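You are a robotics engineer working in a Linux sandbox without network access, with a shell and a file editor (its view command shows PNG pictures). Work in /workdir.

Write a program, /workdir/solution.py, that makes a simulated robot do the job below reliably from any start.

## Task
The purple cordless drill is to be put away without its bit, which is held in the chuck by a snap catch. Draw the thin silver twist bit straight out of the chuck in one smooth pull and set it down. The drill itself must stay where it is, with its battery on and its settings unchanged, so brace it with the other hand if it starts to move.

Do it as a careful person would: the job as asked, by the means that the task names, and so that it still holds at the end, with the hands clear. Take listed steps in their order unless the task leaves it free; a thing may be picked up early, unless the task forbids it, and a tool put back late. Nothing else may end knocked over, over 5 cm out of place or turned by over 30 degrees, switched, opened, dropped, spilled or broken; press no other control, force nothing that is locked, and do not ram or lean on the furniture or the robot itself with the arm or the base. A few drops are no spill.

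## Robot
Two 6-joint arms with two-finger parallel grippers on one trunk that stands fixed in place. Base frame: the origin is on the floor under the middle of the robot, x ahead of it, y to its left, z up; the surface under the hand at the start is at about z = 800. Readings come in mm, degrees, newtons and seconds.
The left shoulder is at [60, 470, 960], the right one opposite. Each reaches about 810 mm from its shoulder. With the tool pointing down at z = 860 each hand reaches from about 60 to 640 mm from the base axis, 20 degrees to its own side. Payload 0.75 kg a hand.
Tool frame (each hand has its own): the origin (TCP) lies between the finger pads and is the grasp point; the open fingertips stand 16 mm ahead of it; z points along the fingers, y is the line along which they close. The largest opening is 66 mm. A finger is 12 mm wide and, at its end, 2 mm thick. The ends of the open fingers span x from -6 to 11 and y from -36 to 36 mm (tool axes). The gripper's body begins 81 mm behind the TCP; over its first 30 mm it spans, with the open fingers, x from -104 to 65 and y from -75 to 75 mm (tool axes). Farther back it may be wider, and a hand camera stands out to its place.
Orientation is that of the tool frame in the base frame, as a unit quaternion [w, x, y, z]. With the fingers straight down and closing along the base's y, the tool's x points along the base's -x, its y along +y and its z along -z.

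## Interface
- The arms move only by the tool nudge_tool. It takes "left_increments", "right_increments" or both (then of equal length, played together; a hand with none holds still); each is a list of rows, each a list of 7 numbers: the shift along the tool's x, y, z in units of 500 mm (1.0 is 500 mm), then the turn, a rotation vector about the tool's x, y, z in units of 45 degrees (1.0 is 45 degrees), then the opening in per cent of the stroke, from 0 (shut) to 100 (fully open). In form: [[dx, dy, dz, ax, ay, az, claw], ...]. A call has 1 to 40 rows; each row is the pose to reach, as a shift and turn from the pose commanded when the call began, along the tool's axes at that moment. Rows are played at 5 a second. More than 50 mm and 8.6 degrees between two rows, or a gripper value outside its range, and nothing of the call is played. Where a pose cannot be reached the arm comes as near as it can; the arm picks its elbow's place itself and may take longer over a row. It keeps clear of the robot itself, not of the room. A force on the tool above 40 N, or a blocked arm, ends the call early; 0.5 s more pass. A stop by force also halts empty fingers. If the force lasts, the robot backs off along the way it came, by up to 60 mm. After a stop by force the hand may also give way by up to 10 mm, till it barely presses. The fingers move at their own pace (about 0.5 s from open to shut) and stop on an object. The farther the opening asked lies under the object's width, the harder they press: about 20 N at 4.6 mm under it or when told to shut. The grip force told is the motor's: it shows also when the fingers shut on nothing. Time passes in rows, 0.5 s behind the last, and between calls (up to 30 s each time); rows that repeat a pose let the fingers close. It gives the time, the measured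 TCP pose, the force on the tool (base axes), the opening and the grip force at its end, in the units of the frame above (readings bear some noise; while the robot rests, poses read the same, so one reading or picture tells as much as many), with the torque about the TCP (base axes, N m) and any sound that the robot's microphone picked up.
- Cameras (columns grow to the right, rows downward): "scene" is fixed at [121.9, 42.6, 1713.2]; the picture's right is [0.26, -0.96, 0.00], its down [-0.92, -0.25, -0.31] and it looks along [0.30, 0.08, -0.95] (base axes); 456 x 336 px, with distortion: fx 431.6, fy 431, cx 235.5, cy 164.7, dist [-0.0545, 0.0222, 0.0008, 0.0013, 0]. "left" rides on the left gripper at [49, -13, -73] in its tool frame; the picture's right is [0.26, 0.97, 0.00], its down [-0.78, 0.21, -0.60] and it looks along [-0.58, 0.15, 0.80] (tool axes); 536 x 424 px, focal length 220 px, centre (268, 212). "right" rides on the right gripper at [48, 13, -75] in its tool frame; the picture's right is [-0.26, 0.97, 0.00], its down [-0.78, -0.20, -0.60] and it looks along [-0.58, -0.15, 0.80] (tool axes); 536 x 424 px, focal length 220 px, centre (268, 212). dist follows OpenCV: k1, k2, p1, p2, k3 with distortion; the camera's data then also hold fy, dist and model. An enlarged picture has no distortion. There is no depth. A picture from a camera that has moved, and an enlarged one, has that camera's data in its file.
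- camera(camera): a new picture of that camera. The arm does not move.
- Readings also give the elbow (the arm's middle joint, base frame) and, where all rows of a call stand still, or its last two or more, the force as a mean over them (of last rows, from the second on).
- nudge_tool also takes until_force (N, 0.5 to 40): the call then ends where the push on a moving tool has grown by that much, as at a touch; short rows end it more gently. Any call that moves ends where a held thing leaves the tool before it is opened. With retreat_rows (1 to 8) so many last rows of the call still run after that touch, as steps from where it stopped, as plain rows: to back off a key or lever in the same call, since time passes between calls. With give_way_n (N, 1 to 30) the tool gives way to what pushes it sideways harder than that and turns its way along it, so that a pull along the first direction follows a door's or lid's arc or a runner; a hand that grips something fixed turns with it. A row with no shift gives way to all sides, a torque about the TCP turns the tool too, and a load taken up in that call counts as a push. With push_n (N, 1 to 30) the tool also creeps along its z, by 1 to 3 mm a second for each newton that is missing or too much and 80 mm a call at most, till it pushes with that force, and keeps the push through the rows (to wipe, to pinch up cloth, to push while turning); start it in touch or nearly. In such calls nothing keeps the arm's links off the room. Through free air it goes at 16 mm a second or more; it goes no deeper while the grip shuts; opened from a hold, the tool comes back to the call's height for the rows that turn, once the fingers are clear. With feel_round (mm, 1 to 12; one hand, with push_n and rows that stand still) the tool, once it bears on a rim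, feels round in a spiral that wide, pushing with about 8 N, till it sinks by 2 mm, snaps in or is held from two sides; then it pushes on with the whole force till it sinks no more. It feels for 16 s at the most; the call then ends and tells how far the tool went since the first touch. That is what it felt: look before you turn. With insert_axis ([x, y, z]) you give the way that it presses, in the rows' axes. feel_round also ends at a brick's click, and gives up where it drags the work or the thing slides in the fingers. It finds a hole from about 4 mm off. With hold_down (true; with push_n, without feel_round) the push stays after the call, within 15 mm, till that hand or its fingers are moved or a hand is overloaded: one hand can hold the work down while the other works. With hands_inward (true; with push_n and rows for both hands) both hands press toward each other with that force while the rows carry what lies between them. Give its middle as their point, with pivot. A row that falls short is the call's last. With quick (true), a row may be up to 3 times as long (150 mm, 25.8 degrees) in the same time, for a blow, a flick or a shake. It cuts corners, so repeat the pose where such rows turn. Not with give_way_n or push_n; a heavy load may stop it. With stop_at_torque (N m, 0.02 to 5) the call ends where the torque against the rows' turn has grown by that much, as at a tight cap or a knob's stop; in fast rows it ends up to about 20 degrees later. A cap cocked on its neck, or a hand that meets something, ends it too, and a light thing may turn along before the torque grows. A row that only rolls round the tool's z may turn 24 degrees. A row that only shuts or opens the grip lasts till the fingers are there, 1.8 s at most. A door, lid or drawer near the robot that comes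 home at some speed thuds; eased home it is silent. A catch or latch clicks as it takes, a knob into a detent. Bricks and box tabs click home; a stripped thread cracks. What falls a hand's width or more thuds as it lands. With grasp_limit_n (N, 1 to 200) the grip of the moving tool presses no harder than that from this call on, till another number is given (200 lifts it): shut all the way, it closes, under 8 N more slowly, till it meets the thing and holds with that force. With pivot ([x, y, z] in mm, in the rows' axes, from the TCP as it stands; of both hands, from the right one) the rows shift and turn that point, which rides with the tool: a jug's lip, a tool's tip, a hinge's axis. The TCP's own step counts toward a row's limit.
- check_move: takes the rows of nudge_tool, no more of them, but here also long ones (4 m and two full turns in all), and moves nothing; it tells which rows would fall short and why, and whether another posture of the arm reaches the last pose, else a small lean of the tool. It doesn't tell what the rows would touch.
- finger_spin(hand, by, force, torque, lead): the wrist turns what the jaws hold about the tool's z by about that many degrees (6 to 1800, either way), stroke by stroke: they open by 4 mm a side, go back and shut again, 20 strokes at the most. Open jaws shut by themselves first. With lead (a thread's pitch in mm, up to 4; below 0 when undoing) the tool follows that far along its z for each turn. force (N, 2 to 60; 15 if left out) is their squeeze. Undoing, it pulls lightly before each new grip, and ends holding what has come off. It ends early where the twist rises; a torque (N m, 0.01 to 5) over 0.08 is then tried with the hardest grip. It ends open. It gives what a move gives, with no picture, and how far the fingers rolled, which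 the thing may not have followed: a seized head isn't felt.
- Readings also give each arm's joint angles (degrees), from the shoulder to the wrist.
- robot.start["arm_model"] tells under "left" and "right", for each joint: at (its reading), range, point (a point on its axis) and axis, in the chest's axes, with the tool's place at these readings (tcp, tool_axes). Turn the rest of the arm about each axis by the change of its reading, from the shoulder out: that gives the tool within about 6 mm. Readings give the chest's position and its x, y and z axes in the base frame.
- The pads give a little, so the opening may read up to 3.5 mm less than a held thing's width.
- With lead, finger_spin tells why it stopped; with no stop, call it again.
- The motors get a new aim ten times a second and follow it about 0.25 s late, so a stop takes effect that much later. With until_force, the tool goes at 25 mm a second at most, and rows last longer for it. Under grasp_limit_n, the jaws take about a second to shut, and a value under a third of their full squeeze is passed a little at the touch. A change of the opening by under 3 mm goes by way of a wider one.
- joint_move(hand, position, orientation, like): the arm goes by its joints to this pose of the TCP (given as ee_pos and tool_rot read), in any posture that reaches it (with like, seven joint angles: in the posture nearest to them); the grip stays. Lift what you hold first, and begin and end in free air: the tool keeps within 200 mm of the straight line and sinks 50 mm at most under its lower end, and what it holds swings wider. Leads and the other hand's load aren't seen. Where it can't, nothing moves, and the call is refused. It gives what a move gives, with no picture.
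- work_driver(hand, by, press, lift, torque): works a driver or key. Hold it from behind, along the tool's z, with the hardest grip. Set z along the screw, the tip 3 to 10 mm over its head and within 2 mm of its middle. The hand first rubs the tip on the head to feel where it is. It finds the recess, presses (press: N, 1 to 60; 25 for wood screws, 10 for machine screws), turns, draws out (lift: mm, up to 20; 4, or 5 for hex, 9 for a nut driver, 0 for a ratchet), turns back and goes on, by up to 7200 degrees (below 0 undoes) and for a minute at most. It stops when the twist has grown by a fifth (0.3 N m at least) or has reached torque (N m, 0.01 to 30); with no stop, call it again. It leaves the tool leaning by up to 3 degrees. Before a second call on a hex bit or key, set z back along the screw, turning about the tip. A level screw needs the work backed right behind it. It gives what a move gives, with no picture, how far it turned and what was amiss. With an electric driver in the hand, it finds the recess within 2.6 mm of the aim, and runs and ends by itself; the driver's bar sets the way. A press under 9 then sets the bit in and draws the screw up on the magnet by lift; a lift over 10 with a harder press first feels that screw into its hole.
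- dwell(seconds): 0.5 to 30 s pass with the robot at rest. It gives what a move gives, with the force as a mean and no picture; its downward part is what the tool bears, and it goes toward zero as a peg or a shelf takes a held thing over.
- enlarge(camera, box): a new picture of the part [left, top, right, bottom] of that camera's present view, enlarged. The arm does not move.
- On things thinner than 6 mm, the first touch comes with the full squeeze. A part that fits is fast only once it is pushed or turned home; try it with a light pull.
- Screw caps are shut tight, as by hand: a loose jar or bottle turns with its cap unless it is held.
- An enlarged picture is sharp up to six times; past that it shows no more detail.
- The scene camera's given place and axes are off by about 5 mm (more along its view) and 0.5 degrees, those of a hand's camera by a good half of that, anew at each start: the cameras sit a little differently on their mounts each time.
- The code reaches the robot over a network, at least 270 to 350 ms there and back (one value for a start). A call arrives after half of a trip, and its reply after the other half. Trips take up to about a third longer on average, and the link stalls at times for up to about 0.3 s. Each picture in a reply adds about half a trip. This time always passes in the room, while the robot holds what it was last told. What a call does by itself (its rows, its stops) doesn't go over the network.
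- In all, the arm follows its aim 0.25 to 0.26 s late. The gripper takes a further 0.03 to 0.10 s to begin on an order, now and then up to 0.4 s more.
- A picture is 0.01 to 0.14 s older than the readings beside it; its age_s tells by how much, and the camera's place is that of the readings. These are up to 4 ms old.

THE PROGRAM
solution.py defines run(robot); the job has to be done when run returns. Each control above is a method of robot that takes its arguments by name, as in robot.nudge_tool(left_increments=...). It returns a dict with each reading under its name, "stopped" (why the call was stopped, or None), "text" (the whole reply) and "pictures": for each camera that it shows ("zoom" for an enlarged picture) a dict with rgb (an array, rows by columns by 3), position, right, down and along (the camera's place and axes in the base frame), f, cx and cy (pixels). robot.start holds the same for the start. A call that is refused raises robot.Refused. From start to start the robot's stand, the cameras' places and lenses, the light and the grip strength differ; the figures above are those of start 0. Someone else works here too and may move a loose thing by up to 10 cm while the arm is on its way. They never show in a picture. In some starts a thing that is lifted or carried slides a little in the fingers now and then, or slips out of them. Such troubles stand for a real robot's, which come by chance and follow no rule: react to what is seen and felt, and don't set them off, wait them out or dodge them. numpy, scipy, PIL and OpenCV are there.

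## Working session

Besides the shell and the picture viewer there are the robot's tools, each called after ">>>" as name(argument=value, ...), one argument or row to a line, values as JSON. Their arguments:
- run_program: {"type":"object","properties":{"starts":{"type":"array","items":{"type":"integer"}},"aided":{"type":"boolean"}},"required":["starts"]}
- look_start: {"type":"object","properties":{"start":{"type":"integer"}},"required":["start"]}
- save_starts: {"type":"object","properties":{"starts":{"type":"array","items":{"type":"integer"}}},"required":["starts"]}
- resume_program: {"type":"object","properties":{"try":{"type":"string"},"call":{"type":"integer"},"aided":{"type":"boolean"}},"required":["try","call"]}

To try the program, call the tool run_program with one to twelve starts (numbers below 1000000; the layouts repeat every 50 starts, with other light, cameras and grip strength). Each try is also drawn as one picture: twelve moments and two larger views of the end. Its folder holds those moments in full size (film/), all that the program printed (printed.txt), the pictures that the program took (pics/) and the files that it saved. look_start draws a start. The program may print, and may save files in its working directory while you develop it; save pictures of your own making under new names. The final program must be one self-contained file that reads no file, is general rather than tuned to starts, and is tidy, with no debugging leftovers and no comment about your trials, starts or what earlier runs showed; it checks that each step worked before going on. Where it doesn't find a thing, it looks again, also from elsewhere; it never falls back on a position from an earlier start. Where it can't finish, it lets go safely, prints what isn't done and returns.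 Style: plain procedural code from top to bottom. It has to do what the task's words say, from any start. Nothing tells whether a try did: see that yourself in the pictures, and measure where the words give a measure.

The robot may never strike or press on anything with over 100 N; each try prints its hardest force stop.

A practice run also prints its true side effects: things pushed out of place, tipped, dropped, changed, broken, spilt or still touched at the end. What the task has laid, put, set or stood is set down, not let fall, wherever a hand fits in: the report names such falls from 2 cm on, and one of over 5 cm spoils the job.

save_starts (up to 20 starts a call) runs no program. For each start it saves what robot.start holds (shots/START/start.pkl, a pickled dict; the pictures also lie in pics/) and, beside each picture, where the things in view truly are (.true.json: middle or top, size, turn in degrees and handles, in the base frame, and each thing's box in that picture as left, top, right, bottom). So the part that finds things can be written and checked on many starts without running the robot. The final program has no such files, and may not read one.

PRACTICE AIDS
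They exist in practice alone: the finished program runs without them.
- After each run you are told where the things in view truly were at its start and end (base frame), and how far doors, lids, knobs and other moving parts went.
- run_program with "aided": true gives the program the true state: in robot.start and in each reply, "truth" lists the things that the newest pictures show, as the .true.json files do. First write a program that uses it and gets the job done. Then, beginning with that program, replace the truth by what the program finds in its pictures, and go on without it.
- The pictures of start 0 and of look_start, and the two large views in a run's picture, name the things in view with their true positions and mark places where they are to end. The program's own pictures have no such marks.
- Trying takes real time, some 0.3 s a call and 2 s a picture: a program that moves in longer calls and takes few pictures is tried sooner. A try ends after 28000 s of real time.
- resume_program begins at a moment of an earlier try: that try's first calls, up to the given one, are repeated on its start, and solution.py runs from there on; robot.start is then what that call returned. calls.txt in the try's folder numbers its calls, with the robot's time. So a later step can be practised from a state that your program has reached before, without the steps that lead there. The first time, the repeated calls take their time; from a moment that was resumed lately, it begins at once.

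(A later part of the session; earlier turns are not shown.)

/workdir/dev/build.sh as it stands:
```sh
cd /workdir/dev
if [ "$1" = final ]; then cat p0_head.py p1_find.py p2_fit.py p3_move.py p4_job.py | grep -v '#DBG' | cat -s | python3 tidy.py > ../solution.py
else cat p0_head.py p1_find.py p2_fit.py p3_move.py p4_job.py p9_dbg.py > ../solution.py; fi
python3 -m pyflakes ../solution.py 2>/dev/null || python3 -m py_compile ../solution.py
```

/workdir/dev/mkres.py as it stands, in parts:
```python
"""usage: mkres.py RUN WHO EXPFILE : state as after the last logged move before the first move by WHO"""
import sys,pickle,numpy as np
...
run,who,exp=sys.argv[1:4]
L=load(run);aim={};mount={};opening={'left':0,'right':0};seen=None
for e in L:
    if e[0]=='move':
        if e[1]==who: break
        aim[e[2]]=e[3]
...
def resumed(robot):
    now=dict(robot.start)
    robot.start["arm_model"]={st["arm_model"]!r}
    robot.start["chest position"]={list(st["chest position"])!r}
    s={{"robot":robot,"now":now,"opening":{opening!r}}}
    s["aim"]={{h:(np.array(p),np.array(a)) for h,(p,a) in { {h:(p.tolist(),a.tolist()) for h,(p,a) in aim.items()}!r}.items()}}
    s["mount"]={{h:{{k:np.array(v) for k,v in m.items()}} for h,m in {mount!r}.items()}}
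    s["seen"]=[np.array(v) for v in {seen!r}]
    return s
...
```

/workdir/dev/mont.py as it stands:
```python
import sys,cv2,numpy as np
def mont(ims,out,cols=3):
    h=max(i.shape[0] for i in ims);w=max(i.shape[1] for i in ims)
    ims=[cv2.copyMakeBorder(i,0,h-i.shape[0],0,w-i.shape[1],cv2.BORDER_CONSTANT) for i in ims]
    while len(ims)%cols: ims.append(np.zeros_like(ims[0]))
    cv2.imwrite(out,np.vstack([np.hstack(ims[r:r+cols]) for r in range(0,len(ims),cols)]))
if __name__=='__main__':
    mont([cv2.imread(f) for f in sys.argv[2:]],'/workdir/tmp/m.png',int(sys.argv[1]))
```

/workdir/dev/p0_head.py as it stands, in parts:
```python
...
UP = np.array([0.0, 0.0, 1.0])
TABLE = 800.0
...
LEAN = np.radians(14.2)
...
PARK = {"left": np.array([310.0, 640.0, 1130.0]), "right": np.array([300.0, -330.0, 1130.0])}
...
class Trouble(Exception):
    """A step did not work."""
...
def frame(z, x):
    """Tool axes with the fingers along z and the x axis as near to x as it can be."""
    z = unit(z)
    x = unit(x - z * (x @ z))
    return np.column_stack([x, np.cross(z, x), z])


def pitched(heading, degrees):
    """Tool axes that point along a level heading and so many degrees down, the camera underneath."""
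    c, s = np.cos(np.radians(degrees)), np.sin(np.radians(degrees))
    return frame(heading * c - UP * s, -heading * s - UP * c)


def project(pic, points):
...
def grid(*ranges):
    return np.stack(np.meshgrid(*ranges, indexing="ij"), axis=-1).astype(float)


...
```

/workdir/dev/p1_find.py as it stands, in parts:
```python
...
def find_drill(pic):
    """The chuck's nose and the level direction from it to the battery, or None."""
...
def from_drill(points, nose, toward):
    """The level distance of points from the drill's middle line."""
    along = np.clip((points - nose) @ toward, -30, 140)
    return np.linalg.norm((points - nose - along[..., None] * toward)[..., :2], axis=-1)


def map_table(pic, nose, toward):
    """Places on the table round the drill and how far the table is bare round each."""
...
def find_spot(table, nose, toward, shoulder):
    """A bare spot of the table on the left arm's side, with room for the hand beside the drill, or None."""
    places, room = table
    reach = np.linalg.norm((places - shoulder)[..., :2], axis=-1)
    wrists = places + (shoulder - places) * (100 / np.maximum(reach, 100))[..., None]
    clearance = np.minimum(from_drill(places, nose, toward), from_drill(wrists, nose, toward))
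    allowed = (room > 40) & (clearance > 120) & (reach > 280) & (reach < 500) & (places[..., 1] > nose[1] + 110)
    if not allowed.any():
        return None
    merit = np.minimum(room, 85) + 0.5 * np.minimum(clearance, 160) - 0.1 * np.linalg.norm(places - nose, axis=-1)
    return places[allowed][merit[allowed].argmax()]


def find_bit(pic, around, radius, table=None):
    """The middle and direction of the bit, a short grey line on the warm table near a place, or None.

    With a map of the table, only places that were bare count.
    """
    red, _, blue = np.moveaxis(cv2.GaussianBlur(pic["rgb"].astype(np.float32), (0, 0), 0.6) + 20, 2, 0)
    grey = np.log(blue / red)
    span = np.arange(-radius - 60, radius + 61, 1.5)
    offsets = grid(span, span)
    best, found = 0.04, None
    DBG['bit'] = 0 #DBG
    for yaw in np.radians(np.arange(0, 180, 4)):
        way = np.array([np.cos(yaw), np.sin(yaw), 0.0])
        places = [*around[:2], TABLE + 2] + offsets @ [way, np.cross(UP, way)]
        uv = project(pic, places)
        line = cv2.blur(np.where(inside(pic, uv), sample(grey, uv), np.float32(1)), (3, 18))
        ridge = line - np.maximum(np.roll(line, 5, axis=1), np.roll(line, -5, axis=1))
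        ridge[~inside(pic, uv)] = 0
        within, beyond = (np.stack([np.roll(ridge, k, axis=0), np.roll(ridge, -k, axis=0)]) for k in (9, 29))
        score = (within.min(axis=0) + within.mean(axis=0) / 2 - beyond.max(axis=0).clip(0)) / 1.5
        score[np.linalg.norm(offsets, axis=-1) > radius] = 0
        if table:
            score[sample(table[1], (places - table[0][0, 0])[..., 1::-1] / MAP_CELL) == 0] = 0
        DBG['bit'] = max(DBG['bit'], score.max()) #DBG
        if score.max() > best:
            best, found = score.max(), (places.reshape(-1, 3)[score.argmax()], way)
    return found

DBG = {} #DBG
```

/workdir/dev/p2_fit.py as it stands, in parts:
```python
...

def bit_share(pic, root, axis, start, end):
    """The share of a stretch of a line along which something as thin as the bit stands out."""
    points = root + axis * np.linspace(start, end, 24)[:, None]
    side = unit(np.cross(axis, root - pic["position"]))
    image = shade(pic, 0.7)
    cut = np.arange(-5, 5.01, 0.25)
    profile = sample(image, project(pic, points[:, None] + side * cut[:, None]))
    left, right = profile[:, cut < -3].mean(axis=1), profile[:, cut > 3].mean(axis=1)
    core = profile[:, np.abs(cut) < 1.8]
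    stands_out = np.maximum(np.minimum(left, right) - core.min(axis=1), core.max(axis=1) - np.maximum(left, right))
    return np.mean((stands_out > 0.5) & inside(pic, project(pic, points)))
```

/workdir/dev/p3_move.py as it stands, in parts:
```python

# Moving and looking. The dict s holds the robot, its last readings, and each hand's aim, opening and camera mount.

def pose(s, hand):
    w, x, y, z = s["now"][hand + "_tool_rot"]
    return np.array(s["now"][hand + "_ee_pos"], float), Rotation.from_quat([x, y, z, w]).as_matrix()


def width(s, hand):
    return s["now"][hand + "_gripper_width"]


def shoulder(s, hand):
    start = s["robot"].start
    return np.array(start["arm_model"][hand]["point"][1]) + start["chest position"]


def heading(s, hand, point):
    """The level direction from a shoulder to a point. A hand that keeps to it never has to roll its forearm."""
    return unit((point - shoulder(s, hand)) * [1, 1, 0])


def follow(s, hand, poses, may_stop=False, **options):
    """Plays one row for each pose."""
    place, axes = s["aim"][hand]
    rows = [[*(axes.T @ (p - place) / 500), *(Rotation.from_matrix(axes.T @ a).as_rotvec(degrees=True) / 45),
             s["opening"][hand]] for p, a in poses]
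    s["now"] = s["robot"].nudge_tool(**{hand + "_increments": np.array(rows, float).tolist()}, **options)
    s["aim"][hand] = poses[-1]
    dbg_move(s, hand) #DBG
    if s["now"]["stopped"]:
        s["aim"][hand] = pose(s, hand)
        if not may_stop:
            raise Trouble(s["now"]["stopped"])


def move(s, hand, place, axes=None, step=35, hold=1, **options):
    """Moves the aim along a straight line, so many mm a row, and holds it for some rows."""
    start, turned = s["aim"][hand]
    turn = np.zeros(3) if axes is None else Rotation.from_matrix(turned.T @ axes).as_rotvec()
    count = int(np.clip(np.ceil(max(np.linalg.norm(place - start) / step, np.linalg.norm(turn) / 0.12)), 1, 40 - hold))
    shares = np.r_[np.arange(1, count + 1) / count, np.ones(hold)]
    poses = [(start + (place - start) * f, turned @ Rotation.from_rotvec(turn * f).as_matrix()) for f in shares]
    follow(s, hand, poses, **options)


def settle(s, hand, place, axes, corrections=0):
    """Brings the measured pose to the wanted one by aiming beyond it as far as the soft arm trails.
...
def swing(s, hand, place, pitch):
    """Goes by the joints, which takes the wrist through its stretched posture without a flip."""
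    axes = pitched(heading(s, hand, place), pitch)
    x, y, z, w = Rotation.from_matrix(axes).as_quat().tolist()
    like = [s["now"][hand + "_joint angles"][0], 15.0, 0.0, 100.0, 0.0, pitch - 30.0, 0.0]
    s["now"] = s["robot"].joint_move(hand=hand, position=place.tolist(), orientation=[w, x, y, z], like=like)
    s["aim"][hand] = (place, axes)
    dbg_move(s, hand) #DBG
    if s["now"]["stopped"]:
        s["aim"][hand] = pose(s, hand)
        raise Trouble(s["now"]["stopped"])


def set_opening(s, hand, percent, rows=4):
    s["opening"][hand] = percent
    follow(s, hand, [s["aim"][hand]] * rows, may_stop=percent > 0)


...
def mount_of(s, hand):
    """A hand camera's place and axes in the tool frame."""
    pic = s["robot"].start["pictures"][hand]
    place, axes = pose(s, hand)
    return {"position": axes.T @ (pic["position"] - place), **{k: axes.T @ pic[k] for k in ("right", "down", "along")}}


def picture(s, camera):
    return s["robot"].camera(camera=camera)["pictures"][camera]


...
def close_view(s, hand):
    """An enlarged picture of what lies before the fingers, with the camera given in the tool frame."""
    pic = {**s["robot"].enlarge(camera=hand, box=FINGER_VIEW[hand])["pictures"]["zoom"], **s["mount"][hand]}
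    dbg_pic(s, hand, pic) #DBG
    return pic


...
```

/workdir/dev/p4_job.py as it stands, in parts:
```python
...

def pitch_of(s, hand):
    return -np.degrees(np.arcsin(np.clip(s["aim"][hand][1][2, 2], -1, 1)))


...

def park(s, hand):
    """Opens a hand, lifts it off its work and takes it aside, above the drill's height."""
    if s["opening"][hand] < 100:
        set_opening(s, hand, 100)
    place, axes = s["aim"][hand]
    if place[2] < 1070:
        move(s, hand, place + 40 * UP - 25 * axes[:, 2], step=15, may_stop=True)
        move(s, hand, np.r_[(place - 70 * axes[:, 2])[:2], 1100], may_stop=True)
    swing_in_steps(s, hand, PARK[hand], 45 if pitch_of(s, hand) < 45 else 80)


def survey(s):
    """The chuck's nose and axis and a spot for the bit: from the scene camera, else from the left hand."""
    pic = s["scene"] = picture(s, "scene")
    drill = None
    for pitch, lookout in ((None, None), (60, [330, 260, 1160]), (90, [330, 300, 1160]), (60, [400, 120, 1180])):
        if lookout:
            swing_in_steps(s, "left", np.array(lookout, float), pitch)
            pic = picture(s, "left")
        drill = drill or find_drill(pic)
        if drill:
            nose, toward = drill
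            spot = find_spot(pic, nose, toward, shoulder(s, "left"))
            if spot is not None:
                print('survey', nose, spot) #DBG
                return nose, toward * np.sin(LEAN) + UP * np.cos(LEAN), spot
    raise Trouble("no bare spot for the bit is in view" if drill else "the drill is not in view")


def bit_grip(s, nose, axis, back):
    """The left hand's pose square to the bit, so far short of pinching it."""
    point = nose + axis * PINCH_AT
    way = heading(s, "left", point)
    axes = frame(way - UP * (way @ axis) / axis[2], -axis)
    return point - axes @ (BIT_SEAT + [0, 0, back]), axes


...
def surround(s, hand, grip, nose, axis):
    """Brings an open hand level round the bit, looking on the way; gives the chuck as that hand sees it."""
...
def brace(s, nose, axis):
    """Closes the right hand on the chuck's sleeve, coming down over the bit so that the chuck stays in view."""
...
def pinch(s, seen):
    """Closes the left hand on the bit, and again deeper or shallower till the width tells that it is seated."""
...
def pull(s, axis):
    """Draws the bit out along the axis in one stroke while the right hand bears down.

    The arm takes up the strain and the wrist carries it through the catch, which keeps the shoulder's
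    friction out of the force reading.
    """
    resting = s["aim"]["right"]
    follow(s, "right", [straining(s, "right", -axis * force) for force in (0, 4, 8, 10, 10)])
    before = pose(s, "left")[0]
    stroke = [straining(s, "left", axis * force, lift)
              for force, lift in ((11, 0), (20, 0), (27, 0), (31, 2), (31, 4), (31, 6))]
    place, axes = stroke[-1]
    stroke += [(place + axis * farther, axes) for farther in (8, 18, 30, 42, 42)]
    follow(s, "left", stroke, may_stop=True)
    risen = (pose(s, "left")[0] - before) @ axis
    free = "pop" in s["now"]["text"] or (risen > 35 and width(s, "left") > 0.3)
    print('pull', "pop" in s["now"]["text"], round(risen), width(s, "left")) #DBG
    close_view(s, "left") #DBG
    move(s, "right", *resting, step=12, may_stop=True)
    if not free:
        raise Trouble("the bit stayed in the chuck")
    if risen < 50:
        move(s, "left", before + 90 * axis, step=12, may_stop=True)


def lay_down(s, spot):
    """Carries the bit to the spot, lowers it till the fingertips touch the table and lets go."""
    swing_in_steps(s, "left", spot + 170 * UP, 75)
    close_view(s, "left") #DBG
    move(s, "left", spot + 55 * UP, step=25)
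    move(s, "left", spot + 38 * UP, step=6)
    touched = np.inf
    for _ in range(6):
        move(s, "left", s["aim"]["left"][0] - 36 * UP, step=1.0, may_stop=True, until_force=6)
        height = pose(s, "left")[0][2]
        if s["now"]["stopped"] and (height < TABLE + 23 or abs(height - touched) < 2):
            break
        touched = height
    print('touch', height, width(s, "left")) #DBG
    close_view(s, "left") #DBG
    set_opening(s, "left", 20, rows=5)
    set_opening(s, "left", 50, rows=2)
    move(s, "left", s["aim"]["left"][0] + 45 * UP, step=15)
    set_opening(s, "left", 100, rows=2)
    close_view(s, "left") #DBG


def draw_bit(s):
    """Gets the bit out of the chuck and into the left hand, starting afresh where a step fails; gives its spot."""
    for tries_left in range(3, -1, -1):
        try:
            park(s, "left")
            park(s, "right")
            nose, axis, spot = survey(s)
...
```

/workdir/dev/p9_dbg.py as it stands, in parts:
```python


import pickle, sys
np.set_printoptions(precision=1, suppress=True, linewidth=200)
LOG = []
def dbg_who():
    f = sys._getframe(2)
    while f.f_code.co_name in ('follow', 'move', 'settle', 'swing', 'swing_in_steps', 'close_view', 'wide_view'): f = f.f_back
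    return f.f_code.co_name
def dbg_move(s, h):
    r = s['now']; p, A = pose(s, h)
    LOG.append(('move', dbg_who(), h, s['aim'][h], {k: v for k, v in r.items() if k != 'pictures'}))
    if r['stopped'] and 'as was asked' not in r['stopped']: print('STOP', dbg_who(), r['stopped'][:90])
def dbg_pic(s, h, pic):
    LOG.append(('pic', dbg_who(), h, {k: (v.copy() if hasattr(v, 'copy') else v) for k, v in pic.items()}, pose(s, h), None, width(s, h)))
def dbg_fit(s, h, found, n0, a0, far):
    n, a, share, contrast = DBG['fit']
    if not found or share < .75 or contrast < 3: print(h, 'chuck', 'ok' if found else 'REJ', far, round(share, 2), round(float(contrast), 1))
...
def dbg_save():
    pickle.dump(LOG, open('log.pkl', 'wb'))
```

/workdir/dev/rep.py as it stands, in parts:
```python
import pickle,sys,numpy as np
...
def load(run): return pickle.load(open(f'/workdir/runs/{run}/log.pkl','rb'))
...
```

```bash
cd /workdir/dev; python3 - <<'E'
p=open('p2_fit.py').read()
p=p[:p.index('def bit_share')].rstrip()+'\n'
open('p2_fit.py','w').write(p)

p=open('p1_find.py').read()
p=p.replace('''"""A bare spot of the table on the left arm's side, with room for the hand beside the drill, or None."""''','''"""A bare spot of the table on this shoulder's side, with room for the hand beside the drill, or None."""''')
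p=p.replace('''    allowed = (room > 40) & (clearance > 120) & (reach > 280) & (reach < 500) & (places[..., 1] > nose[1] + 110)
''','''    aside = (places[..., 1] - nose[1]) * np.sign(shoulder[1])
    allowed = (room > 40) & (clearance > 120) & (aside > 110) & (reach > 280) & (reach < 500)
''')
p=p.replace('''
DBG = {} #DBG
''','''

def pick_axes(middle, way, nose, toward, usual):
    """The most upright tool axes that pinch a lying bit with the gripper clear of drill and table, or None."""
    body = grid(np.linspace(-104, 78, 8), np.linspace(-75, 75, 7), [-125, -95]).reshape(-1, 3)
    best, found = np.inf, None
    for sign, lean, roll in grid([1, -1], np.arange(-30, 31, 10), [-14, -7, 0, 7, 14]).reshape(-1, 3):
        axes = frame(-UP, sign * way) @ Rotation.from_euler("YX", [lean, roll], degrees=True).as_matrix()
        points = middle + body @ axes.T
        clearance = from_drill(np.vstack([points, middle]), nose, toward).min()
        turn = np.degrees(Rotation.from_matrix(usual.T @ axes).magnitude())
        cost = abs(lean) + 3 * abs(roll) + turn / 4 - 1.5 * min(clearance, 85)
        if clearance > 58 and points[:, 2].min() > TABLE + 28 and turn < 140 and cost < best:
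            best, found = cost, axes
    return found

DBG = {} #DBG
''')
open('p1_find.py','w').write(p)

p=open('p3_move.py').read()
p=p.replace('''# Moving and looking. The dict s holds the robot, its last readings, and each hand's aim, opening and camera mount.
''','''# Moving and looking. The dict s holds the robot, its last readings, each hand's aim, opening and camera mount,
# and where the bit is: "in the chuck", "left" or "right" for a hand, "fallen", "out of reach" or "set down".
''')
a=p.index('def follow');b=p.index('def move(')
p=p[:a]+'''def take_note(s, hand, reply, aim, may_stop=False):
    """Keeps what a move has told, and raises Trouble where it lost the bit or was stopped unexpectedly."""
    s["now"] = reply
    s["aim"][hand] = pose(s, hand) if reply["stopped"] else aim
    dbg_move(s, hand) #DBG
    if s["bit"] == hand and slipped(s):
        s["bit"] = "fallen"
        raise Trouble("the bit slipped out of the fingers")
    if reply["stopped"] and not may_stop:
        raise Trouble(reply["stopped"])


def slipped(s):
    return "left the tool" in (s["now"]["stopped"] or "")


def follow(s, hand, poses, may_stop=False, **options):
    """Plays one row for each pose."""
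    place, axes = s["aim"][hand]
    rows = [[*(axes.T @ (p - place) / 500), *(Rotation.from_matrix(axes.T @ a).as_rotvec(degrees=True) / 45),
             s["opening"][hand]] for p, a in poses]
    reply = s["robot"].nudge_tool(**{hand + "_increments": np.array(rows, float).tolist()}, **options)
    take_note(s, hand, reply, poses[-1], may_stop)


'''+p[b:]
a=p.index('    s["now"] = s["robot"].joint_move');b=p.index('def set_opening')
p=p[:a]+'''    reply = s["robot"].joint_move(hand=hand, position=place.tolist(), orientation=[w, x, y, z], like=like)
    take_note(s, hand, reply, (place, axes))


def pitch_of(s, hand):
    return -np.degrees(np.arcsin(np.clip(s["aim"][hand][1][2, 2], -1, 1)))


def swing_in_steps(s, hand, place, pitch):
    start, first = s["aim"][hand][0], pitch_of(s, hand)
    count = max(1, int(np.ceil(abs(pitch - first) / 46)))
    for f in np.arange(1, count + 1) / count:
        swing(s, hand, start + (place - start) * f, first + (pitch - first) * f)


'''+p[b:]
p=p.replace('''    return s["robot"].camera(camera=camera)["pictures"][camera]
''','''    return s["robot"].camera(camera=camera)["pictures"][camera]
''')
open('p3_move.py','w').write(p)

p=open('p4_job.py').read()
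a=p.index('def pitch_of');b=p.index('def bit_grip')
p=p[:a]+'''def park(s, hand):
    """Opens a hand unless it carries the bit, lifts it off its work and takes it aside, above the drill's height."""
    if s["opening"][hand] < 100 and s["bit"] != hand:
        set_opening(s, hand, 100)
    place, axes = s["aim"][hand]
    if place[2] < 1070:
        move(s, hand, place + 40 * UP - 25 * axes[:, 2], step=15, may_stop=True)
        move(s, hand, np.r_[(place - 70 * axes[:, 2])[:2], 1100], may_stop=True)
    if np.linalg.norm(place - PARK[hand]) > 1:
        swing_in_steps(s, hand, PARK[hand], 45 if pitch_of(s, hand) < 45 else 80)


def views(s):
    """Pictures of the table: from the scene camera and then, while more are asked for, from the left hand."""
    s["scene"] = picture(s, "scene")
    yield s["scene"]
    for pitch, lookout in ((60, [330, 260, 1160]), (90, [400, 300, 1160]), (90, [440, 120, 1160])):
        swing_in_steps(s, "left", np.array(lookout, float), pitch)
        yield picture(s, "left")


def survey(s):
    """The chuck's nose, the direction to the battery and a map of the table that has a spot for the bit."""
    drill = None
    for pic in views(s):
        drill = drill or find_drill(pic)
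        if drill:
            table = map_table(pic, *drill)
            if find_spot(table, *drill, shoulder(s, "left")) is not None:
                print('survey', drill[0], find_spot(table, *drill, shoulder(s, "left"))) #DBG
                return (*drill, table)
    raise Trouble("no bare spot for the bit is in view" if drill else "the drill is not in view")


'''+p[b:]
a=p.index('    follow(s, "left", stroke, may_stop=True)')
p=p[:a]+'''    follow(s, "left", stroke, may_stop=True)
    popped, lost = "pop" in s["now"]["text"], slipped(s)
    if popped and (pose(s, "left")[0] - before) @ axis < 50:
        move(s, "left", before + 90 * axis, step=12, may_stop=True)
    risen = (pose(s, "left")[0] - before) @ axis
    if risen > 35 and (popped or width(s, "left") > 0.3):
        s["bit"] = "fallen" if lost else "left"
    print('pull', popped, round(risen), width(s, "left")) #DBG
    close_view(s, "left") #DBG
    move(s, "right", *resting, step=12, may_stop=True)
    if s["bit"] != "left":
        raise Trouble(f"after the pull the bit is {s['bit']}")


def draw_bit(s, nose, toward):
    """Gets the bit out of the chuck. The left hand sights it first, while the right hand does not yet hide it."""
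    axis = toward * np.sin(LEAN) + UP * np.cos(LEAN)
    seen = surround(s, "left", bit_grip, nose, axis)
    settle(s, "left", *bit_grip(s, *seen, 85))
    brace(s, nose, axis)
    pinch(s, seen)
    pull(s, axis)


def touch_down(s, hand):
    """Lowers a hand gently till its fingertips touch the table. Friction can feign a touch, so a high one is retried."""
    move(s, hand, np.r_[s["aim"][hand][0][:2], TABLE + 38], step=5, may_stop=True, until_force=20)
    last = np.inf
    for _ in range(7):
        move(s, hand, s["aim"][hand][0] - 36 * UP, step=1.0, may_stop=True, until_force=6)
        height = pose(s, hand)[0][2] - TABLE
        print('touch', round(height, 1), width(s, hand)) #DBG
        held_up = abs(height - last) < 2
        if s["now"]["stopped"] and height < (36 if held_up else 23):
            return
        if held_up:
            break
        last = height
    raise Trouble(f"the {hand} hand does not get down to the table")


def sight_bit(s, hand, around):
    """The middle and direction of the bit on the table under a hand, looking again from higher up; or None."""
    for step in (None, [0, 0, 25], [30, 0, 25]):
        if step:
            move(s, hand, s["aim"][hand][0] + step, hold=2)
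        found = find_bit(picture(s, hand), around, 60)
        print('bit', hand, round(float(DBG['bit']), 3), found and found[0] - around) #DBG
        if found:
            return found
    return None


def lay_down(s, hand, spot):
    """Carries the bit to the spot, lets go with the fingertips on the table and looks that it lies there."""
    swing_in_steps(s, hand, spot + 170 * UP, 75)
    move(s, hand, spot + 110 * UP, step=20)
    touch_down(s, hand)
    s["bit"] = "fallen"
    set_opening(s, hand, 20, rows=5)
    set_opening(s, hand, 50, rows=2)
    move(s, hand, s["aim"][hand][0] + 45 * UP, step=15)
    set_opening(s, hand, 100, rows=2)
    close_view(s, hand) #DBG
    if not sight_bit(s, hand, spot):
        raise Trouble("the bit does not lie where it was to be set down")
    s["bit"] = "set down"


def pick_up(s, nose, toward, table):
    """Finds the fallen bit on the table and takes it in the nearer hand."""
    found = None
    for pic in views(s):
        found = find_bit(pic, nose + 100 * toward, 340, table)
        print('seek', round(float(DBG['bit']), 3), found) #DBG
        if found:
            break
    if not found:
        s["bit"] = "out of reach"
        raise Trouble("the fallen bit is not to be seen")
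    middle, way = found
    hand = min(PARK, key=lambda h: np.linalg.norm(middle - shoulder(s, h)))
    axes = pick_axes(middle, way, nose, toward, pitched(heading(s, hand, middle), 90))
    if axes is None or find_spot(table, nose, toward, shoulder(s, hand)) is None:
        s["bit"] = "out of reach"
        raise Trouble(f"no hand fits where the fallen bit lies, at {middle.round()}")
    park(s, "left")
    high = np.r_[(middle - 110 * axes[:, 2])[:2], 1070]
    swing_in_steps(s, hand, high, 85)
    move(s, hand, high, axes)
    move(s, hand, middle - 110 * axes[:, 2], hold=2)
    for back in (50, 36):
        found = sight_bit(s, hand, middle)
        if not found:
            raise Trouble(f"the {hand} camera does not find the fallen bit")
        middle, along = found[0], found[1] * np.sign(found[1] @ way)
        axes, way = Rotation.from_rotvec(np.cross(way, along)).as_matrix() @ axes, along
        tip = middle - axes @ [4, 0, 14]
        settle(s, hand, tip + (back - 14) * UP, axes)
    set_opening(s, hand, 45, rows=2)
    touch_down(s, hand)
    set_opening(s, hand, 0)
    print('picked', width(s, hand)) #DBG
    if not 0.3 < width(s, hand) < 8:
        raise Trouble(f"the {hand} hand did not close on the fallen bit")
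    s["bit"] = hand
    move(s, hand, s["aim"][hand][0] + 40 * UP, step=8)
    move(s, hand, high)


def run(robot):
    s = {"robot": robot, "now": robot.start, "opening": {"left": 100, "right": 100}, "bit": "in the chuck"}
    s["aim"] = {hand: pose(s, hand) for hand in PARK}
    s["mount"] = {hand: mount_of(s, hand) for hand in PARK}
    for tries_left in range(6, -1, -1):
        try:
            park(s, "left")
            park(s, "right")
            if tries_left == 0 or s["bit"] in ("set down", "out of reach"):
                break
            if s["bit"] != "fallen":
                nose, toward, table = survey(s)
            if s["bit"] == "in the chuck":
                draw_bit(s, nose, toward)
            elif s["bit"] == "fallen":
                pick_up(s, nose, toward, table)
            dbg_drop(s) #DBG
            lay_down(s, s["bit"], find_spot(table, nose, toward, shoulder(s, s["bit"])))
        except (Trouble, robot.Refused) as trouble:
            print("Setback:", trouble)
    if s["bit"] == "set down":
        print("The bit is out of the chuck and lies on the table.")
    else:
        print("Not done: the bit is", f"still in the {s['bit']} hand" if s["bit"] in PARK else s["bit"])
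    dbg_save() #DBG
'''
open('p4_job.py','w').write(p)
p=open('p9_dbg.py').read()
p=p.replace("('follow',","('take_note', 'follow',")
p+='''DROP = False
def dbg_drop(s):
    if not DROP or DBG.get('dropped'): return
    DBG['dropped'] = 1
    rng = np.random.default_rng(int(abs(s['robot'].start['left_ee_pos'][0]) * 1000 + s['robot'].start['right_ee_pos'][2] * 10))
    p = s['aim']['left'][0]; h = heading(s, 'left', p)
    move(s, 'left', p - h * rng.uniform(0, 130) + np.cross(UP, h) * rng.uniform(-60, 60) - 20 * UP, hold=0)
    s['bit'] = 'fallen'
    set_opening(s, 'left', 30, rows=3)
    raise Trouble('test drop')
'''
open('p9_dbg.py','w').write(p)
E
sed -i 's/best, found = 0.04, None/best, found = 0.045, None/' p1_find.py; sed -i 's/^DROP = False/DROP = True/' p9_dbg.py; sh build.sh
```

```text
(no output)
```

>>> run_program(
  starts=[9,6,14,16],
)

```text
start 9: the program ran to its end; ended at 144 s after 78 calls; force stops 0; side effects: none; picture: runs/042_start9/film.png
truly, at the start (base frame, mm): drill chuck middle [516.0, 90.0, 963.0], turned to -0.0 degrees (shut 0.0, open 360.0); twist bit middle [516.0, 100.0, 1001.0], turned -92.0 degrees; drill clutch ring middle [515.0, 83.0, 933.0], turned to 300.0 degrees (shut 0.0, open 300.0); drill trigger middle [516.0, 121.0, 897.0], slid to -0.0 (shut 0.0, open 8.0); cordless drill middle [515.0, 123.0, 862.0], turned -92.0 degrees; drill gear switch middle [514.0, 37.0, 898.0], slid to 0.0 (shut 0.0, open 10.0); drill battery middle [520.0, 239.0, 859.0], turned -92.0 degrees; battery latch middle [558.0, 234.0, 889.0], turned to -0.0 degrees (shut 0.0, open 10.0)
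truly, at the end (base frame, mm): drill chuck middle [515.0, 90.0, 963.0], turned to 0.2 degrees (shut 0.0, open 360.0); sanding block middle [630.0, 610.0, 815.0], turned -10.0 degrees
truly, parts that move: drill chuck turns from 0 (shut) to 360 (open) degrees: -0 at the start, -0 to 0.4 on the way, 0.2 at the end; drill clutch ring turns from 0 (shut) to 300 (open) degrees: 300 at the start, 300 to 300 on the way, 300 at the end; drill trigger slides from 0 (shut) to 8 (open) mm: -0 at the start, -0 to -0 on the way, -0 at the end; drill gear switch slides from 0 (shut) to 10 (open) mm: 0 at the start, 0 to 0 on the way, 0 at the end; battery latch turns from 0 (shut) to 10 (open) degrees: -0 at the start, -0 to -0 on the way, -0 at the end; guitar tone knob turns from 0 (shut) to 300 (open) degrees: 150 at the start, 150 to 150 on the way, 150 at the end; guitar volume knob turns from 0 (shut) to 300 (open) degrees: 0 at the start, 0 to 0 on the way, 0 at the end; drill direction switch slides from -4 (shut) to 4 (open) mm: -4 at the start, -4 to -4 on the way, -4 at the end
survey [511.5 105.3 992. ] [399.5 361.3 800. ]
pinch [ 1.3 -0.2 -0.1] 1.2 33.3
pull True 102 0.9
Setback: test drop
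seek 0.04 None
seek 0.118 (array([577.5, -27.6, 802. ]), array([-0.6,  0.8,  0. ]))
Setback: it found no way there; nothing moved
seek 0.037 None
seek 0.119 (array([577.5, -27.6, 802. ]), array([-0.6,  0.8,  0. ]))
Setback: it found no way there; nothing moved
seek 0.041 None
seek 0.116 (array([577.5, -27.6, 802. ]), array([-0.6,  0.8,  0. ]))
Setback: it found no way there; nothing moved
seek 0.038 None
seek 0.128 (array([576.6, -26.4, 802. ]), array([-0.6,  0.8,  0. ]))
Setback: it found no way there; nothing moved
seek 0.038 None
seek 0.122 (array([577.5, -27.6, 802. ]), array([-0.6,  0.8,  0. ]))
Setback: it found no way there; nothing moved
Not done: the bit is fallen

start 6: the program ran to its end; ended at 148 s after 81 calls; force stops 0; side effects: none; picture: runs/042_start6/film.png
truly, at the start (base frame, mm): drill chuck middle [416.0, 90.0, 963.0], turned to -0.0 degrees (shut 0.0, open 360.0); twist bit middle [416.0, 100.0, 1001.0], turned -92.0 degrees; drill clutch ring middle [415.0, 83.0, 933.0], turned to 300.0 degrees (shut 0.0, open 300.0); drill trigger middle [416.0, 121.0, 897.0], slid to -0.0 (shut 0.0, open 8.0); drill battery middle [420.0, 239.0, 859.0], turned -92.0 degrees; drill gear switch middle [414.0, 37.0, 898.0], slid to 0.0 (shut 0.0, open 10.0); cordless drill middle [415.0, 123.0, 862.0], turned -92.0 degrees; guitar tone knob middle [570.0, -133.0, 853.0], turned to 150.0 degrees (shut 0.0, open 300.0); guitar volume knob middle [598.0, -149.0, 853.0], turned to 0.0 degrees (shut 0.0, open 300.0)
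truly, at the end (base frame, mm): drill chuck middle [416.0, 90.0, 963.0], turned to 0.0 degrees (shut 0.0, open 360.0); sanding block middle [530.0, 610.0, 815.0], turned -10.0 degrees; guitar tone knob middle [570.0, -133.0, 853.0], turned to 150.0 degrees (shut 0.0, open 300.0); yellow felt pad middle [620.0, 690.0, 823.0], turned -90.0 degrees; ash test board middle [590.0, 470.0, 821.0], turned 0.0 degrees; guitar volume knob middle [598.0, -149.0, 853.0], turned to 0.0 degrees (shut 0.0, open 300.0); drill gear switch middle [414.0, 37.0, 898.0], slid to 0.0 (shut 0.0, open 10.0)
truly, parts that move: drill chuck turns from 0 (shut) to 360 (open) degrees: -0 at the start, -0 to 0.3 on the way, 0 at the end; drill clutch ring turns from 0 (shut) to 300 (open) degrees: 300 at the start, 300 to 300 on the way, 300 at the end; drill trigger slides from 0 (shut) to 8 (open) mm: -0 at the start, -0 to -0 on the way, -0 at the end; drill gear switch slides from 0 (shut) to 10 (open) mm: 0 at the start, 0 to 0 on the way, 0 at the end; guitar tone knob turns from 0 (shut) to 300 (open) degrees: 150 at the start, 150 to 150 on the way, 150 at the end; guitar volume knob turns from 0 (shut) to 300 (open) degrees: 0 at the start, 0 to 0 on the way, 0 at the end; drill direction switch slides from -4 (shut) to 4 (open) mm: -4 at the start, -4 to -4 on the way, -4 at the end
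survey [418.8  98.2 992. ] [318.8 354.2 800. ]
pinch [ 0.3 -0.1  0.4] 1.1 33.9
pull True 91 1.2
Setback: test drop
seek 0.035 None
seek 0.136 (array([449.1, -49.3, 802. ]), array([-0.4,  0.9,  0. ]))
Setback: it found no way there; nothing moved
seek 0.033 None
seek 0.127 (array([447.1, -48.5, 802. ]), array([-0.4,  0.9,  0. ]))
Setback: it found no way there; nothing moved
seek 0.031 None
seek 0.141 (array([447.7, -49.9, 802. ]), array([-0.4,  0.9,  0. ]))
Setback: it found no way there; nothing moved
seek 0.035 None
seek 0.131 (array([447.1, -48.5, 802. ]), array([-0.4,  0.9,  0. ]))
Setback: it found no way there; nothing moved
seek 0.034 None
seek 0.136 (array([447.7, -49.9, 802. ]), array([-0.4,  0.9,  0. ]))
Setback: it found no way there; nothing moved
Not done: the bit is fallen

start 14: the program ran to its end; ended at 149 s after 79 calls; force stops 0; side effects: none; picture: runs/042_start14/film.png
truly, at the start (base frame, mm): drill chuck middle [465.0, 40.0, 963.0], turned to -0.0 degrees (shut 0.0, open 360.0); drill clutch ring middle [465.0, 33.0, 933.0], turned to 300.0 degrees (shut 0.0, open 300.0); drill gear switch middle [464.0, -13.0, 898.0], slid to 0.0 (shut 0.0, open 10.0); drill trigger middle [466.0, 71.0, 897.0], slid to -0.0 (shut 0.0, open 8.0); cordless drill middle [465.0, 73.0, 862.0], turned -92.0 degrees; sanding block middle [580.0, 560.0, 815.0], turned -10.0 degrees; drill battery middle [470.0, 189.0, 859.0], turned -92.0 degrees; guitar tone knob middle [620.0, -183.0, 853.0], turned to 150.0 degrees (shut 0.0, open 300.0); yellow felt pad middle [670.0, 640.0, 823.0], turned -90.0 degrees
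truly, at the end (base frame, mm): drill chuck middle [465.0, 40.0, 963.0], turned to 0.2 degrees (shut 0.0, open 360.0); sanding block middle [580.0, 560.0, 815.0], turned -10.0 degrees; drill gear switch middle [464.0, -14.0, 898.0], slid to 0.0 (shut 0.0, open 10.0); drill clutch ring middle [465.0, 32.0, 933.0], turned to 300.0 degrees (shut 0.0, open 300.0); guitar tone knob middle [620.0, -183.0, 853.0], turned to 150.0 degrees (shut 0.0, open 300.0)
truly, parts that move: drill chuck turns from 0 (shut) to 360 (open) degrees: -0 at the start, -0 to 0.5 on the way, 0.2 at the end; drill clutch ring turns from 0 (shut) to 300 (open) degrees: 300 at the start, 300 to 300 on the way, 300 at the end; drill gear switch slides from 0 (shut) to 10 (open) mm: 0 at the start, 0 to 0 on the way, 0 at the end; drill trigger slides from 0 (shut) to 8 (open) mm: -0 at the start, -0 to -0 on the way, -0 at the end; guitar tone knob turns from 0 (shut) to 300 (open) degrees: 150 at the start, 150 to 150 on the way, 150 at the end; guitar volume knob turns from 0 (shut) to 300 (open) degrees: 0 at the start, 0 to 0 on the way, 0 at the end; drill direction switch slides from -4 (shut) to 4 (open) mm: -4 at the start, -4 to -4 on the way, -4 at the end
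survey [467.4  46.  992. ] [355.4 298.  800. ]
pinch [ 0.5 -0.5  0.5] 1.0 32.8
pull True 98 0.9
Setback: test drop
seek 0.035 None
seek 0.066 (array([556.9, -96.5, 802. ]), array([1., 0., 0.]))
Setback: it found no way there; nothing moved
seek 0.038 None
seek 0.066 (array([555.4, -95. , 802. ]), array([1., 0., 0.]))
Setback: it found no way there; nothing moved
seek 0.034 None
seek 0.07 (array([712.9, 383.5, 802. ]), array([1., 0., 0.]))
Setback: it found no way there; nothing moved
seek 0.035 None
seek 0.067 (array([711.4, 383.5, 802. ]), array([1., 0., 0.]))
Setback: it found no way there; nothing moved
seek 0.036 None
seek 0.066 (array([555.4, -95. , 802. ]), array([1., 0., 0.]))
Setback: it found no way there; nothing moved
Not done: the bit is fallen

start 16: the program ran to its end; ended at 119 s after 76 calls; force stops 0; side effects: none; picture: runs/042_start16/film.png
truly, at the start (base frame, mm): drill chuck middle [465.0, 140.0, 963.0], turned to -0.0 degrees (shut 0.0, open 360.0); twist bit middle [466.0, 150.0, 1001.0], turned -92.0 degrees; drill clutch ring middle [465.0, 133.0, 933.0], turned to 300.0 degrees (shut 0.0, open 300.0); drill trigger middle [466.0, 171.0, 897.0], slid to -0.0 (shut 0.0, open 8.0); battery latch middle [508.0, 285.0, 889.0], turned to -0.0 degrees (shut 0.0, open 10.0); drill battery middle [470.0, 289.0, 859.0], turned -92.0 degrees; cordless drill middle [465.0, 173.0, 862.0], turned -92.0 degrees; drill gear switch middle [464.0, 87.0, 898.0], slid to 0.0 (shut 0.0, open 10.0); guitar tone knob middle [620.0, -83.0, 853.0], turned to 150.0 degrees (shut 0.0, open 300.0); guitar volume knob middle [648.0, -99.0, 853.0], turned to 0.0 degrees (shut 0.0, open 300.0)
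truly, at the end (base frame, mm): drill chuck middle [464.0, 140.0, 963.0], turned to 2.0 degrees (shut 0.0, open 360.0); sanding block middle [580.0, 660.0, 815.0], turned -10.0 degrees
truly, parts that move: drill chuck turns from 0 (shut) to 360 (open) degrees: -0 at the start, -0 to 2.1 on the way, 2 at the end; drill clutch ring turns from 0 (shut) to 300 (open) degrees: 300 at the start, 300 to 300 on the way, 300 at the end; drill trigger slides from 0 (shut) to 8 (open) mm: -0 at the start, -0 to -0 on the way, -0 at the end; battery latch turns from 0 (shut) to 10 (open) degrees: -0 at the start, -0 to -0 on the way, -0 at the end; drill gear switch slides from 0 (shut) to 10 (open) mm: 0 at the start, 0 to 0 on the way, 0 at the end; guitar tone knob turns from 0 (shut) to 300 (open) degrees: 150 at the start, 150 to 150 on the way, 150 at the end; guitar volume knob turns from 0 (shut) to 300 (open) degrees: 0 at the start, 0 to 0 on the way, 0 at the end
survey [470.8 154.2 992. ] [358.8 398.2 800. ]
pinch [0.7 0.  0.8] 0.9 24.7
pinch [ 3.5  1.3 -2. ] 2.1 24.3
pinch [ 0.1 -0.9  0.2] 0.7 24.0
pinch [ 1.7  0.7 -1.2] 1.5 23.5
pull True 93 1.2
Setback: test drop
seek 0.06 (array([410.5, 180.5, 802. ]), array([-0.2,  1. ,  0. ]))
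Setback: no hand fits where the fallen bit lies, at [411. 180. 802.]
Not done: the bit is out of reach
```

```bash
cd /workdir/dev; ls ../runs/042_start9/pics | grep -v json | grep -v zoom | tr '\n' ' '; python3 - <<'E'
import cv2,glob,numpy as np
from mont import mont
ims=[]
for r in (9,6,14,16):
    sc=sorted(glob.glob(f'/workdir/runs/042_start{r}/pics/*_scene.png'))
    lf=[f for f in sorted(glob.glob(f'/workdir/runs/042_start{r}/pics/*_left.png')) if f>sc[4]]
    ims.append(cv2.resize(cv2.imread(sc[4]),(640,472),interpolation=cv2.INTER_CUBIC))
    ims.append(cv2.resize(cv2.imread(lf[0]),(640,472)) if lf else np.zeros((472,640,3),np.uint8))
mont(ims[:4],'/workdir/tmp/m1.png',2);mont(ims[4:],'/workdir/tmp/m2.png',2)
E
```

```text
000_left.png 000_right.png 000_scene.png 003_scene.png 008_scene.png 010_left.png 026_scene.png 028_right.png 066_scene.png 069_left.png 073_scene.png 076_left.png 079_scene.png 081_left.png 085_scene.png 087_left.png 091_scene.png 093_left.png 
```

View /workdir/tmp/m1.png

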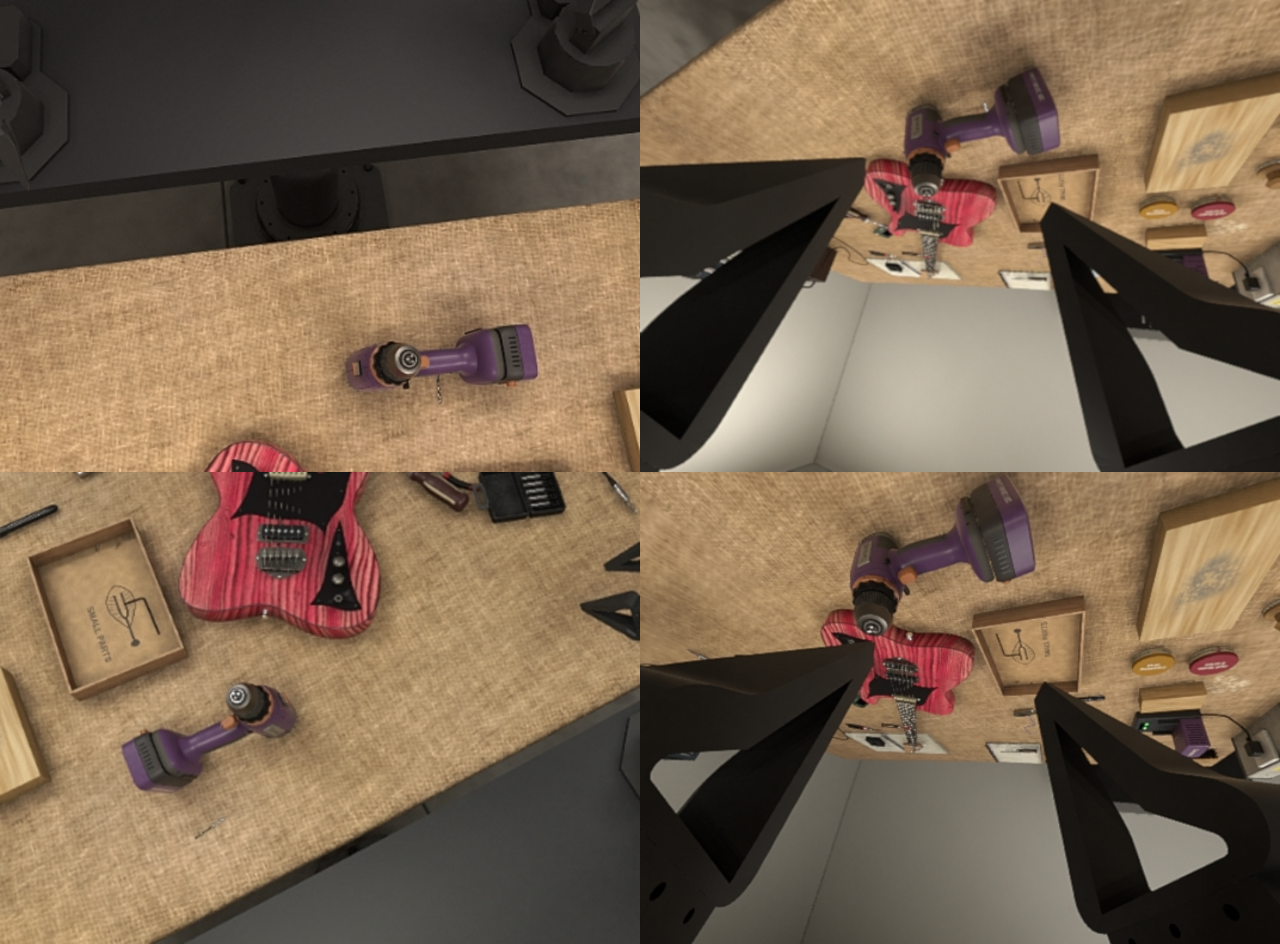

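View /workdir/tmp/m2.png

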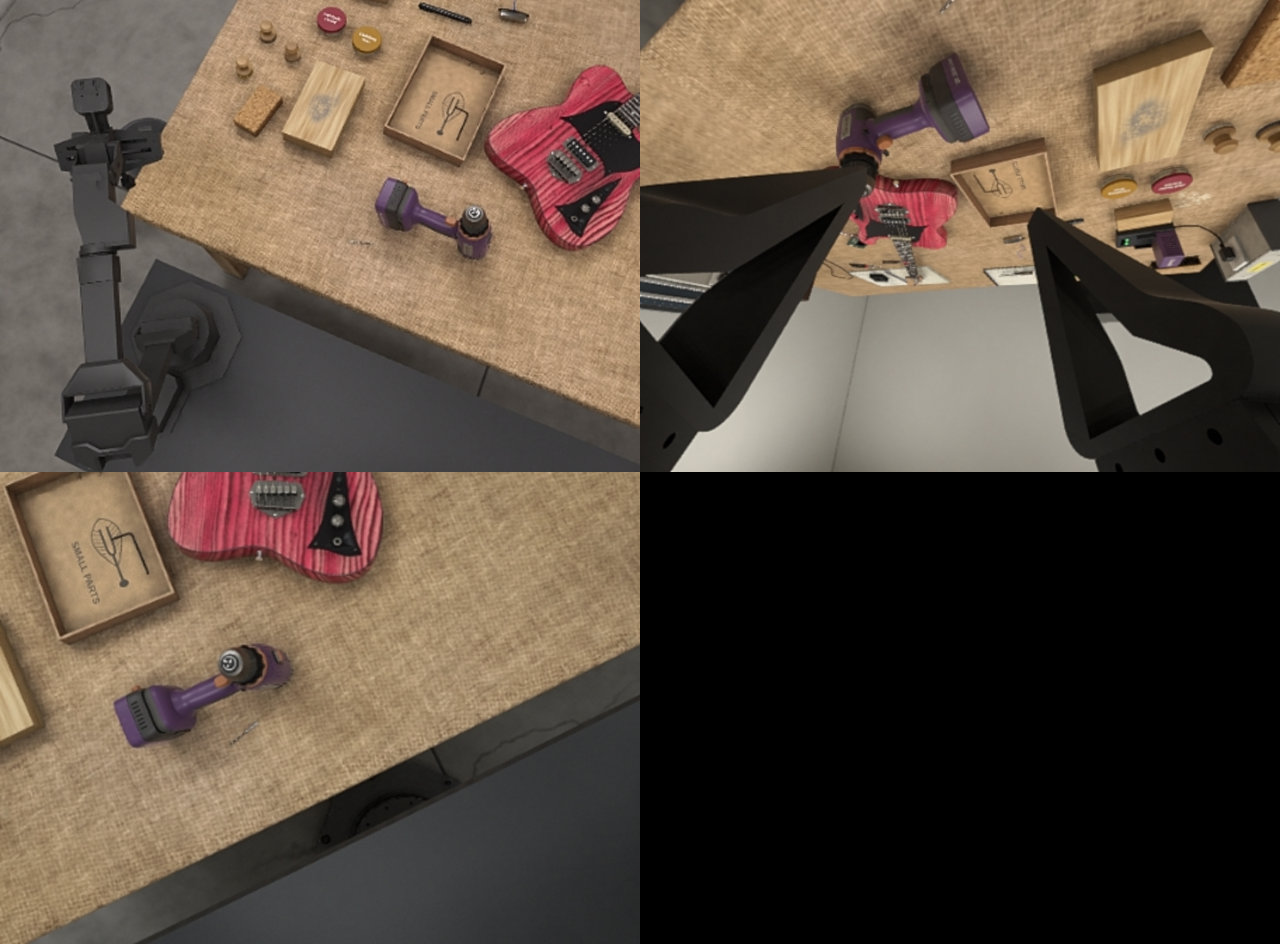

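```bash
cd /workdir/dev; for r in 9 6 14 16; do grep -n camera ../runs/042_start$r/calls.txt | sed -n 6,7p | tr '\n' ' '; echo; done; cat > x4.py <<'E'
def run(robot):
    s=resumed(robot);s["bit"]="fallen";s["opening"]={"left":100,"right":100};out={}
    sc=picture(s,"scene");out["scene"]=sc
    nose,toward=find_drill(sc);out["drill"]=(nose,toward)
    c=np.r_[nose[:2]+[-60,70],TABLE]
    for R in (150,230,340):
        uv=project(sc,c+R*np.array([[1,0,0],[-1,0,0],[0,1,0],[0,-1,0]]))
        box=np.r_[np.maximum(uv.min(0),0),np.minimum(uv.max(0),[456,336])].round().astype(int).tolist()
        r=robot.enlarge(camera="scene",box=box);out[R]=r["pictures"]["zoom"];print(box,out[R]["rgb"].shape,out[R]["f"],[t["centre"] for t in r.get("truth",[]) if t["name"]=="twist bit"])
    for k,(pitch,o) in enumerate(((90,[-90,60]),(90,[0,180]))):
        swing_in_steps(s,"left",np.r_[nose[:2]+o,1070],pitch);out["h%d"%k]=picture(s,"left")
    pickle.dump(out,open("seek.pkl","wb"))
E
cat > mkres2.py <<'E'
import sys,subprocess,re
# state as at the first "park" after the test drop
src=open('mkres.py').read().replace("if e[1]==who: break","pass").replace("L=load(run);","L=load(run);k=max(i for i,e in enumerate(L) if e[1]=='pull');k=[i for i,e in enumerate(L) if i>k and e[0]=='move' and e[1]=='park' and e[2]=='right'];L=L[:k[min(len(k)-1,3)]+1];")
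exec(src)
E
python3 rep.py 042_start6 park views dbg_drop | sed -n 5,16p | cut -c1-90
```

```text
54:54 87.0 s camera 56:56 92.9 s camera 
57:57 93.1 s camera 59:59 98.7 s camera 
55:55 90.0 s camera 57:57 96.1 s camera 
76:76 118.8 s camera 
 83.4 park     l [ 309.   637.9 1125.2] e [-1.  -2.1 -4.8] F [-6 -4 -8] w 66.0 0.1 q [121 
 87.0 park     r [387.4  78.  971.6] e [  0.9   1.1 -31.6] F [ 8 14 -9] w 65.6 0.0 q [ 98 
 88.9 park     r [ 366.3   42.8 1072.4] e [  2.5   4.5 -27.6] F [ 7 15 -7] w 65.6 0.2 q [1
 90.7 park     r [ 333.4 -141.3 1104. ] e [  1.5   4.6 -11. ] F [ 9 12  1] w 65.6 0.0 q [1
 92.7 park     r [ 301.3 -327.6 1119.7] e [  1.3   2.4 -10.3] F [ 3  4 -5] w 65.6 0.0 q [1
 98.3 views    l [ 329.8  262.4 1154.8] e [-0.2  2.4 -5.2] F [ -7   7 -11] w 66.0 0.0 q [9
103.4 park     l [ 309.8  638.1 1126.5] e [-0.2 -1.9 -3.5] F [-10  -6 -10] w 66.0 0.1 q [9
109.1 views    l [ 334.5  259.  1149.9] e [  4.5  -1.  -10.1] F [11 -8  9] w 66.0 0.0 q [9
114.1 park     l [ 309.5  638.4 1126. ] e [-0.5 -1.6 -4. ] F [ -9  -6 -10] w 66.0 0.2 q [9
119.8 views    l [ 334.1  258.1 1150.2] e [ 4.1 -1.9 -9.8] F [11 -7  9] w 66.0 0.0 q [97  
125.1 park     l [ 309.5  638.5 1126.5] e [-0.5 -1.5 -3.5] F [-7 -6 -8] w 66.0 0.0 q [95  
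131.1 views    l [ 334.5  258.6 1150.3] e [ 4.5 -1.4 -9.7] F [11 -8  9] w 66.0 0.0 q [97  
```

```bash
cd /workdir/dev; rm mkres2.py; sed -i 's/s=resumed(robot);s\["bit"\]="fallen";/s=resumed(robot);s["aim"]={h:pose(s,h) for h in PARK};s["bit"]="fallen";/' x4.py; sed -i 's/    now=dict(robot.start)/    now=dict(robot.start) if "left_ee_pos" in robot.start else robot.dwell(seconds=.5)/; s/s={{"robot":robot,"now":now,/s={{"robot":robot,"bit":"in the chuck","now":now,/' mkres.py; python3 mkres.py 042_start6 pull x4.py; python3 -m py_compile ../solution.py
```

```text
(no output)
```

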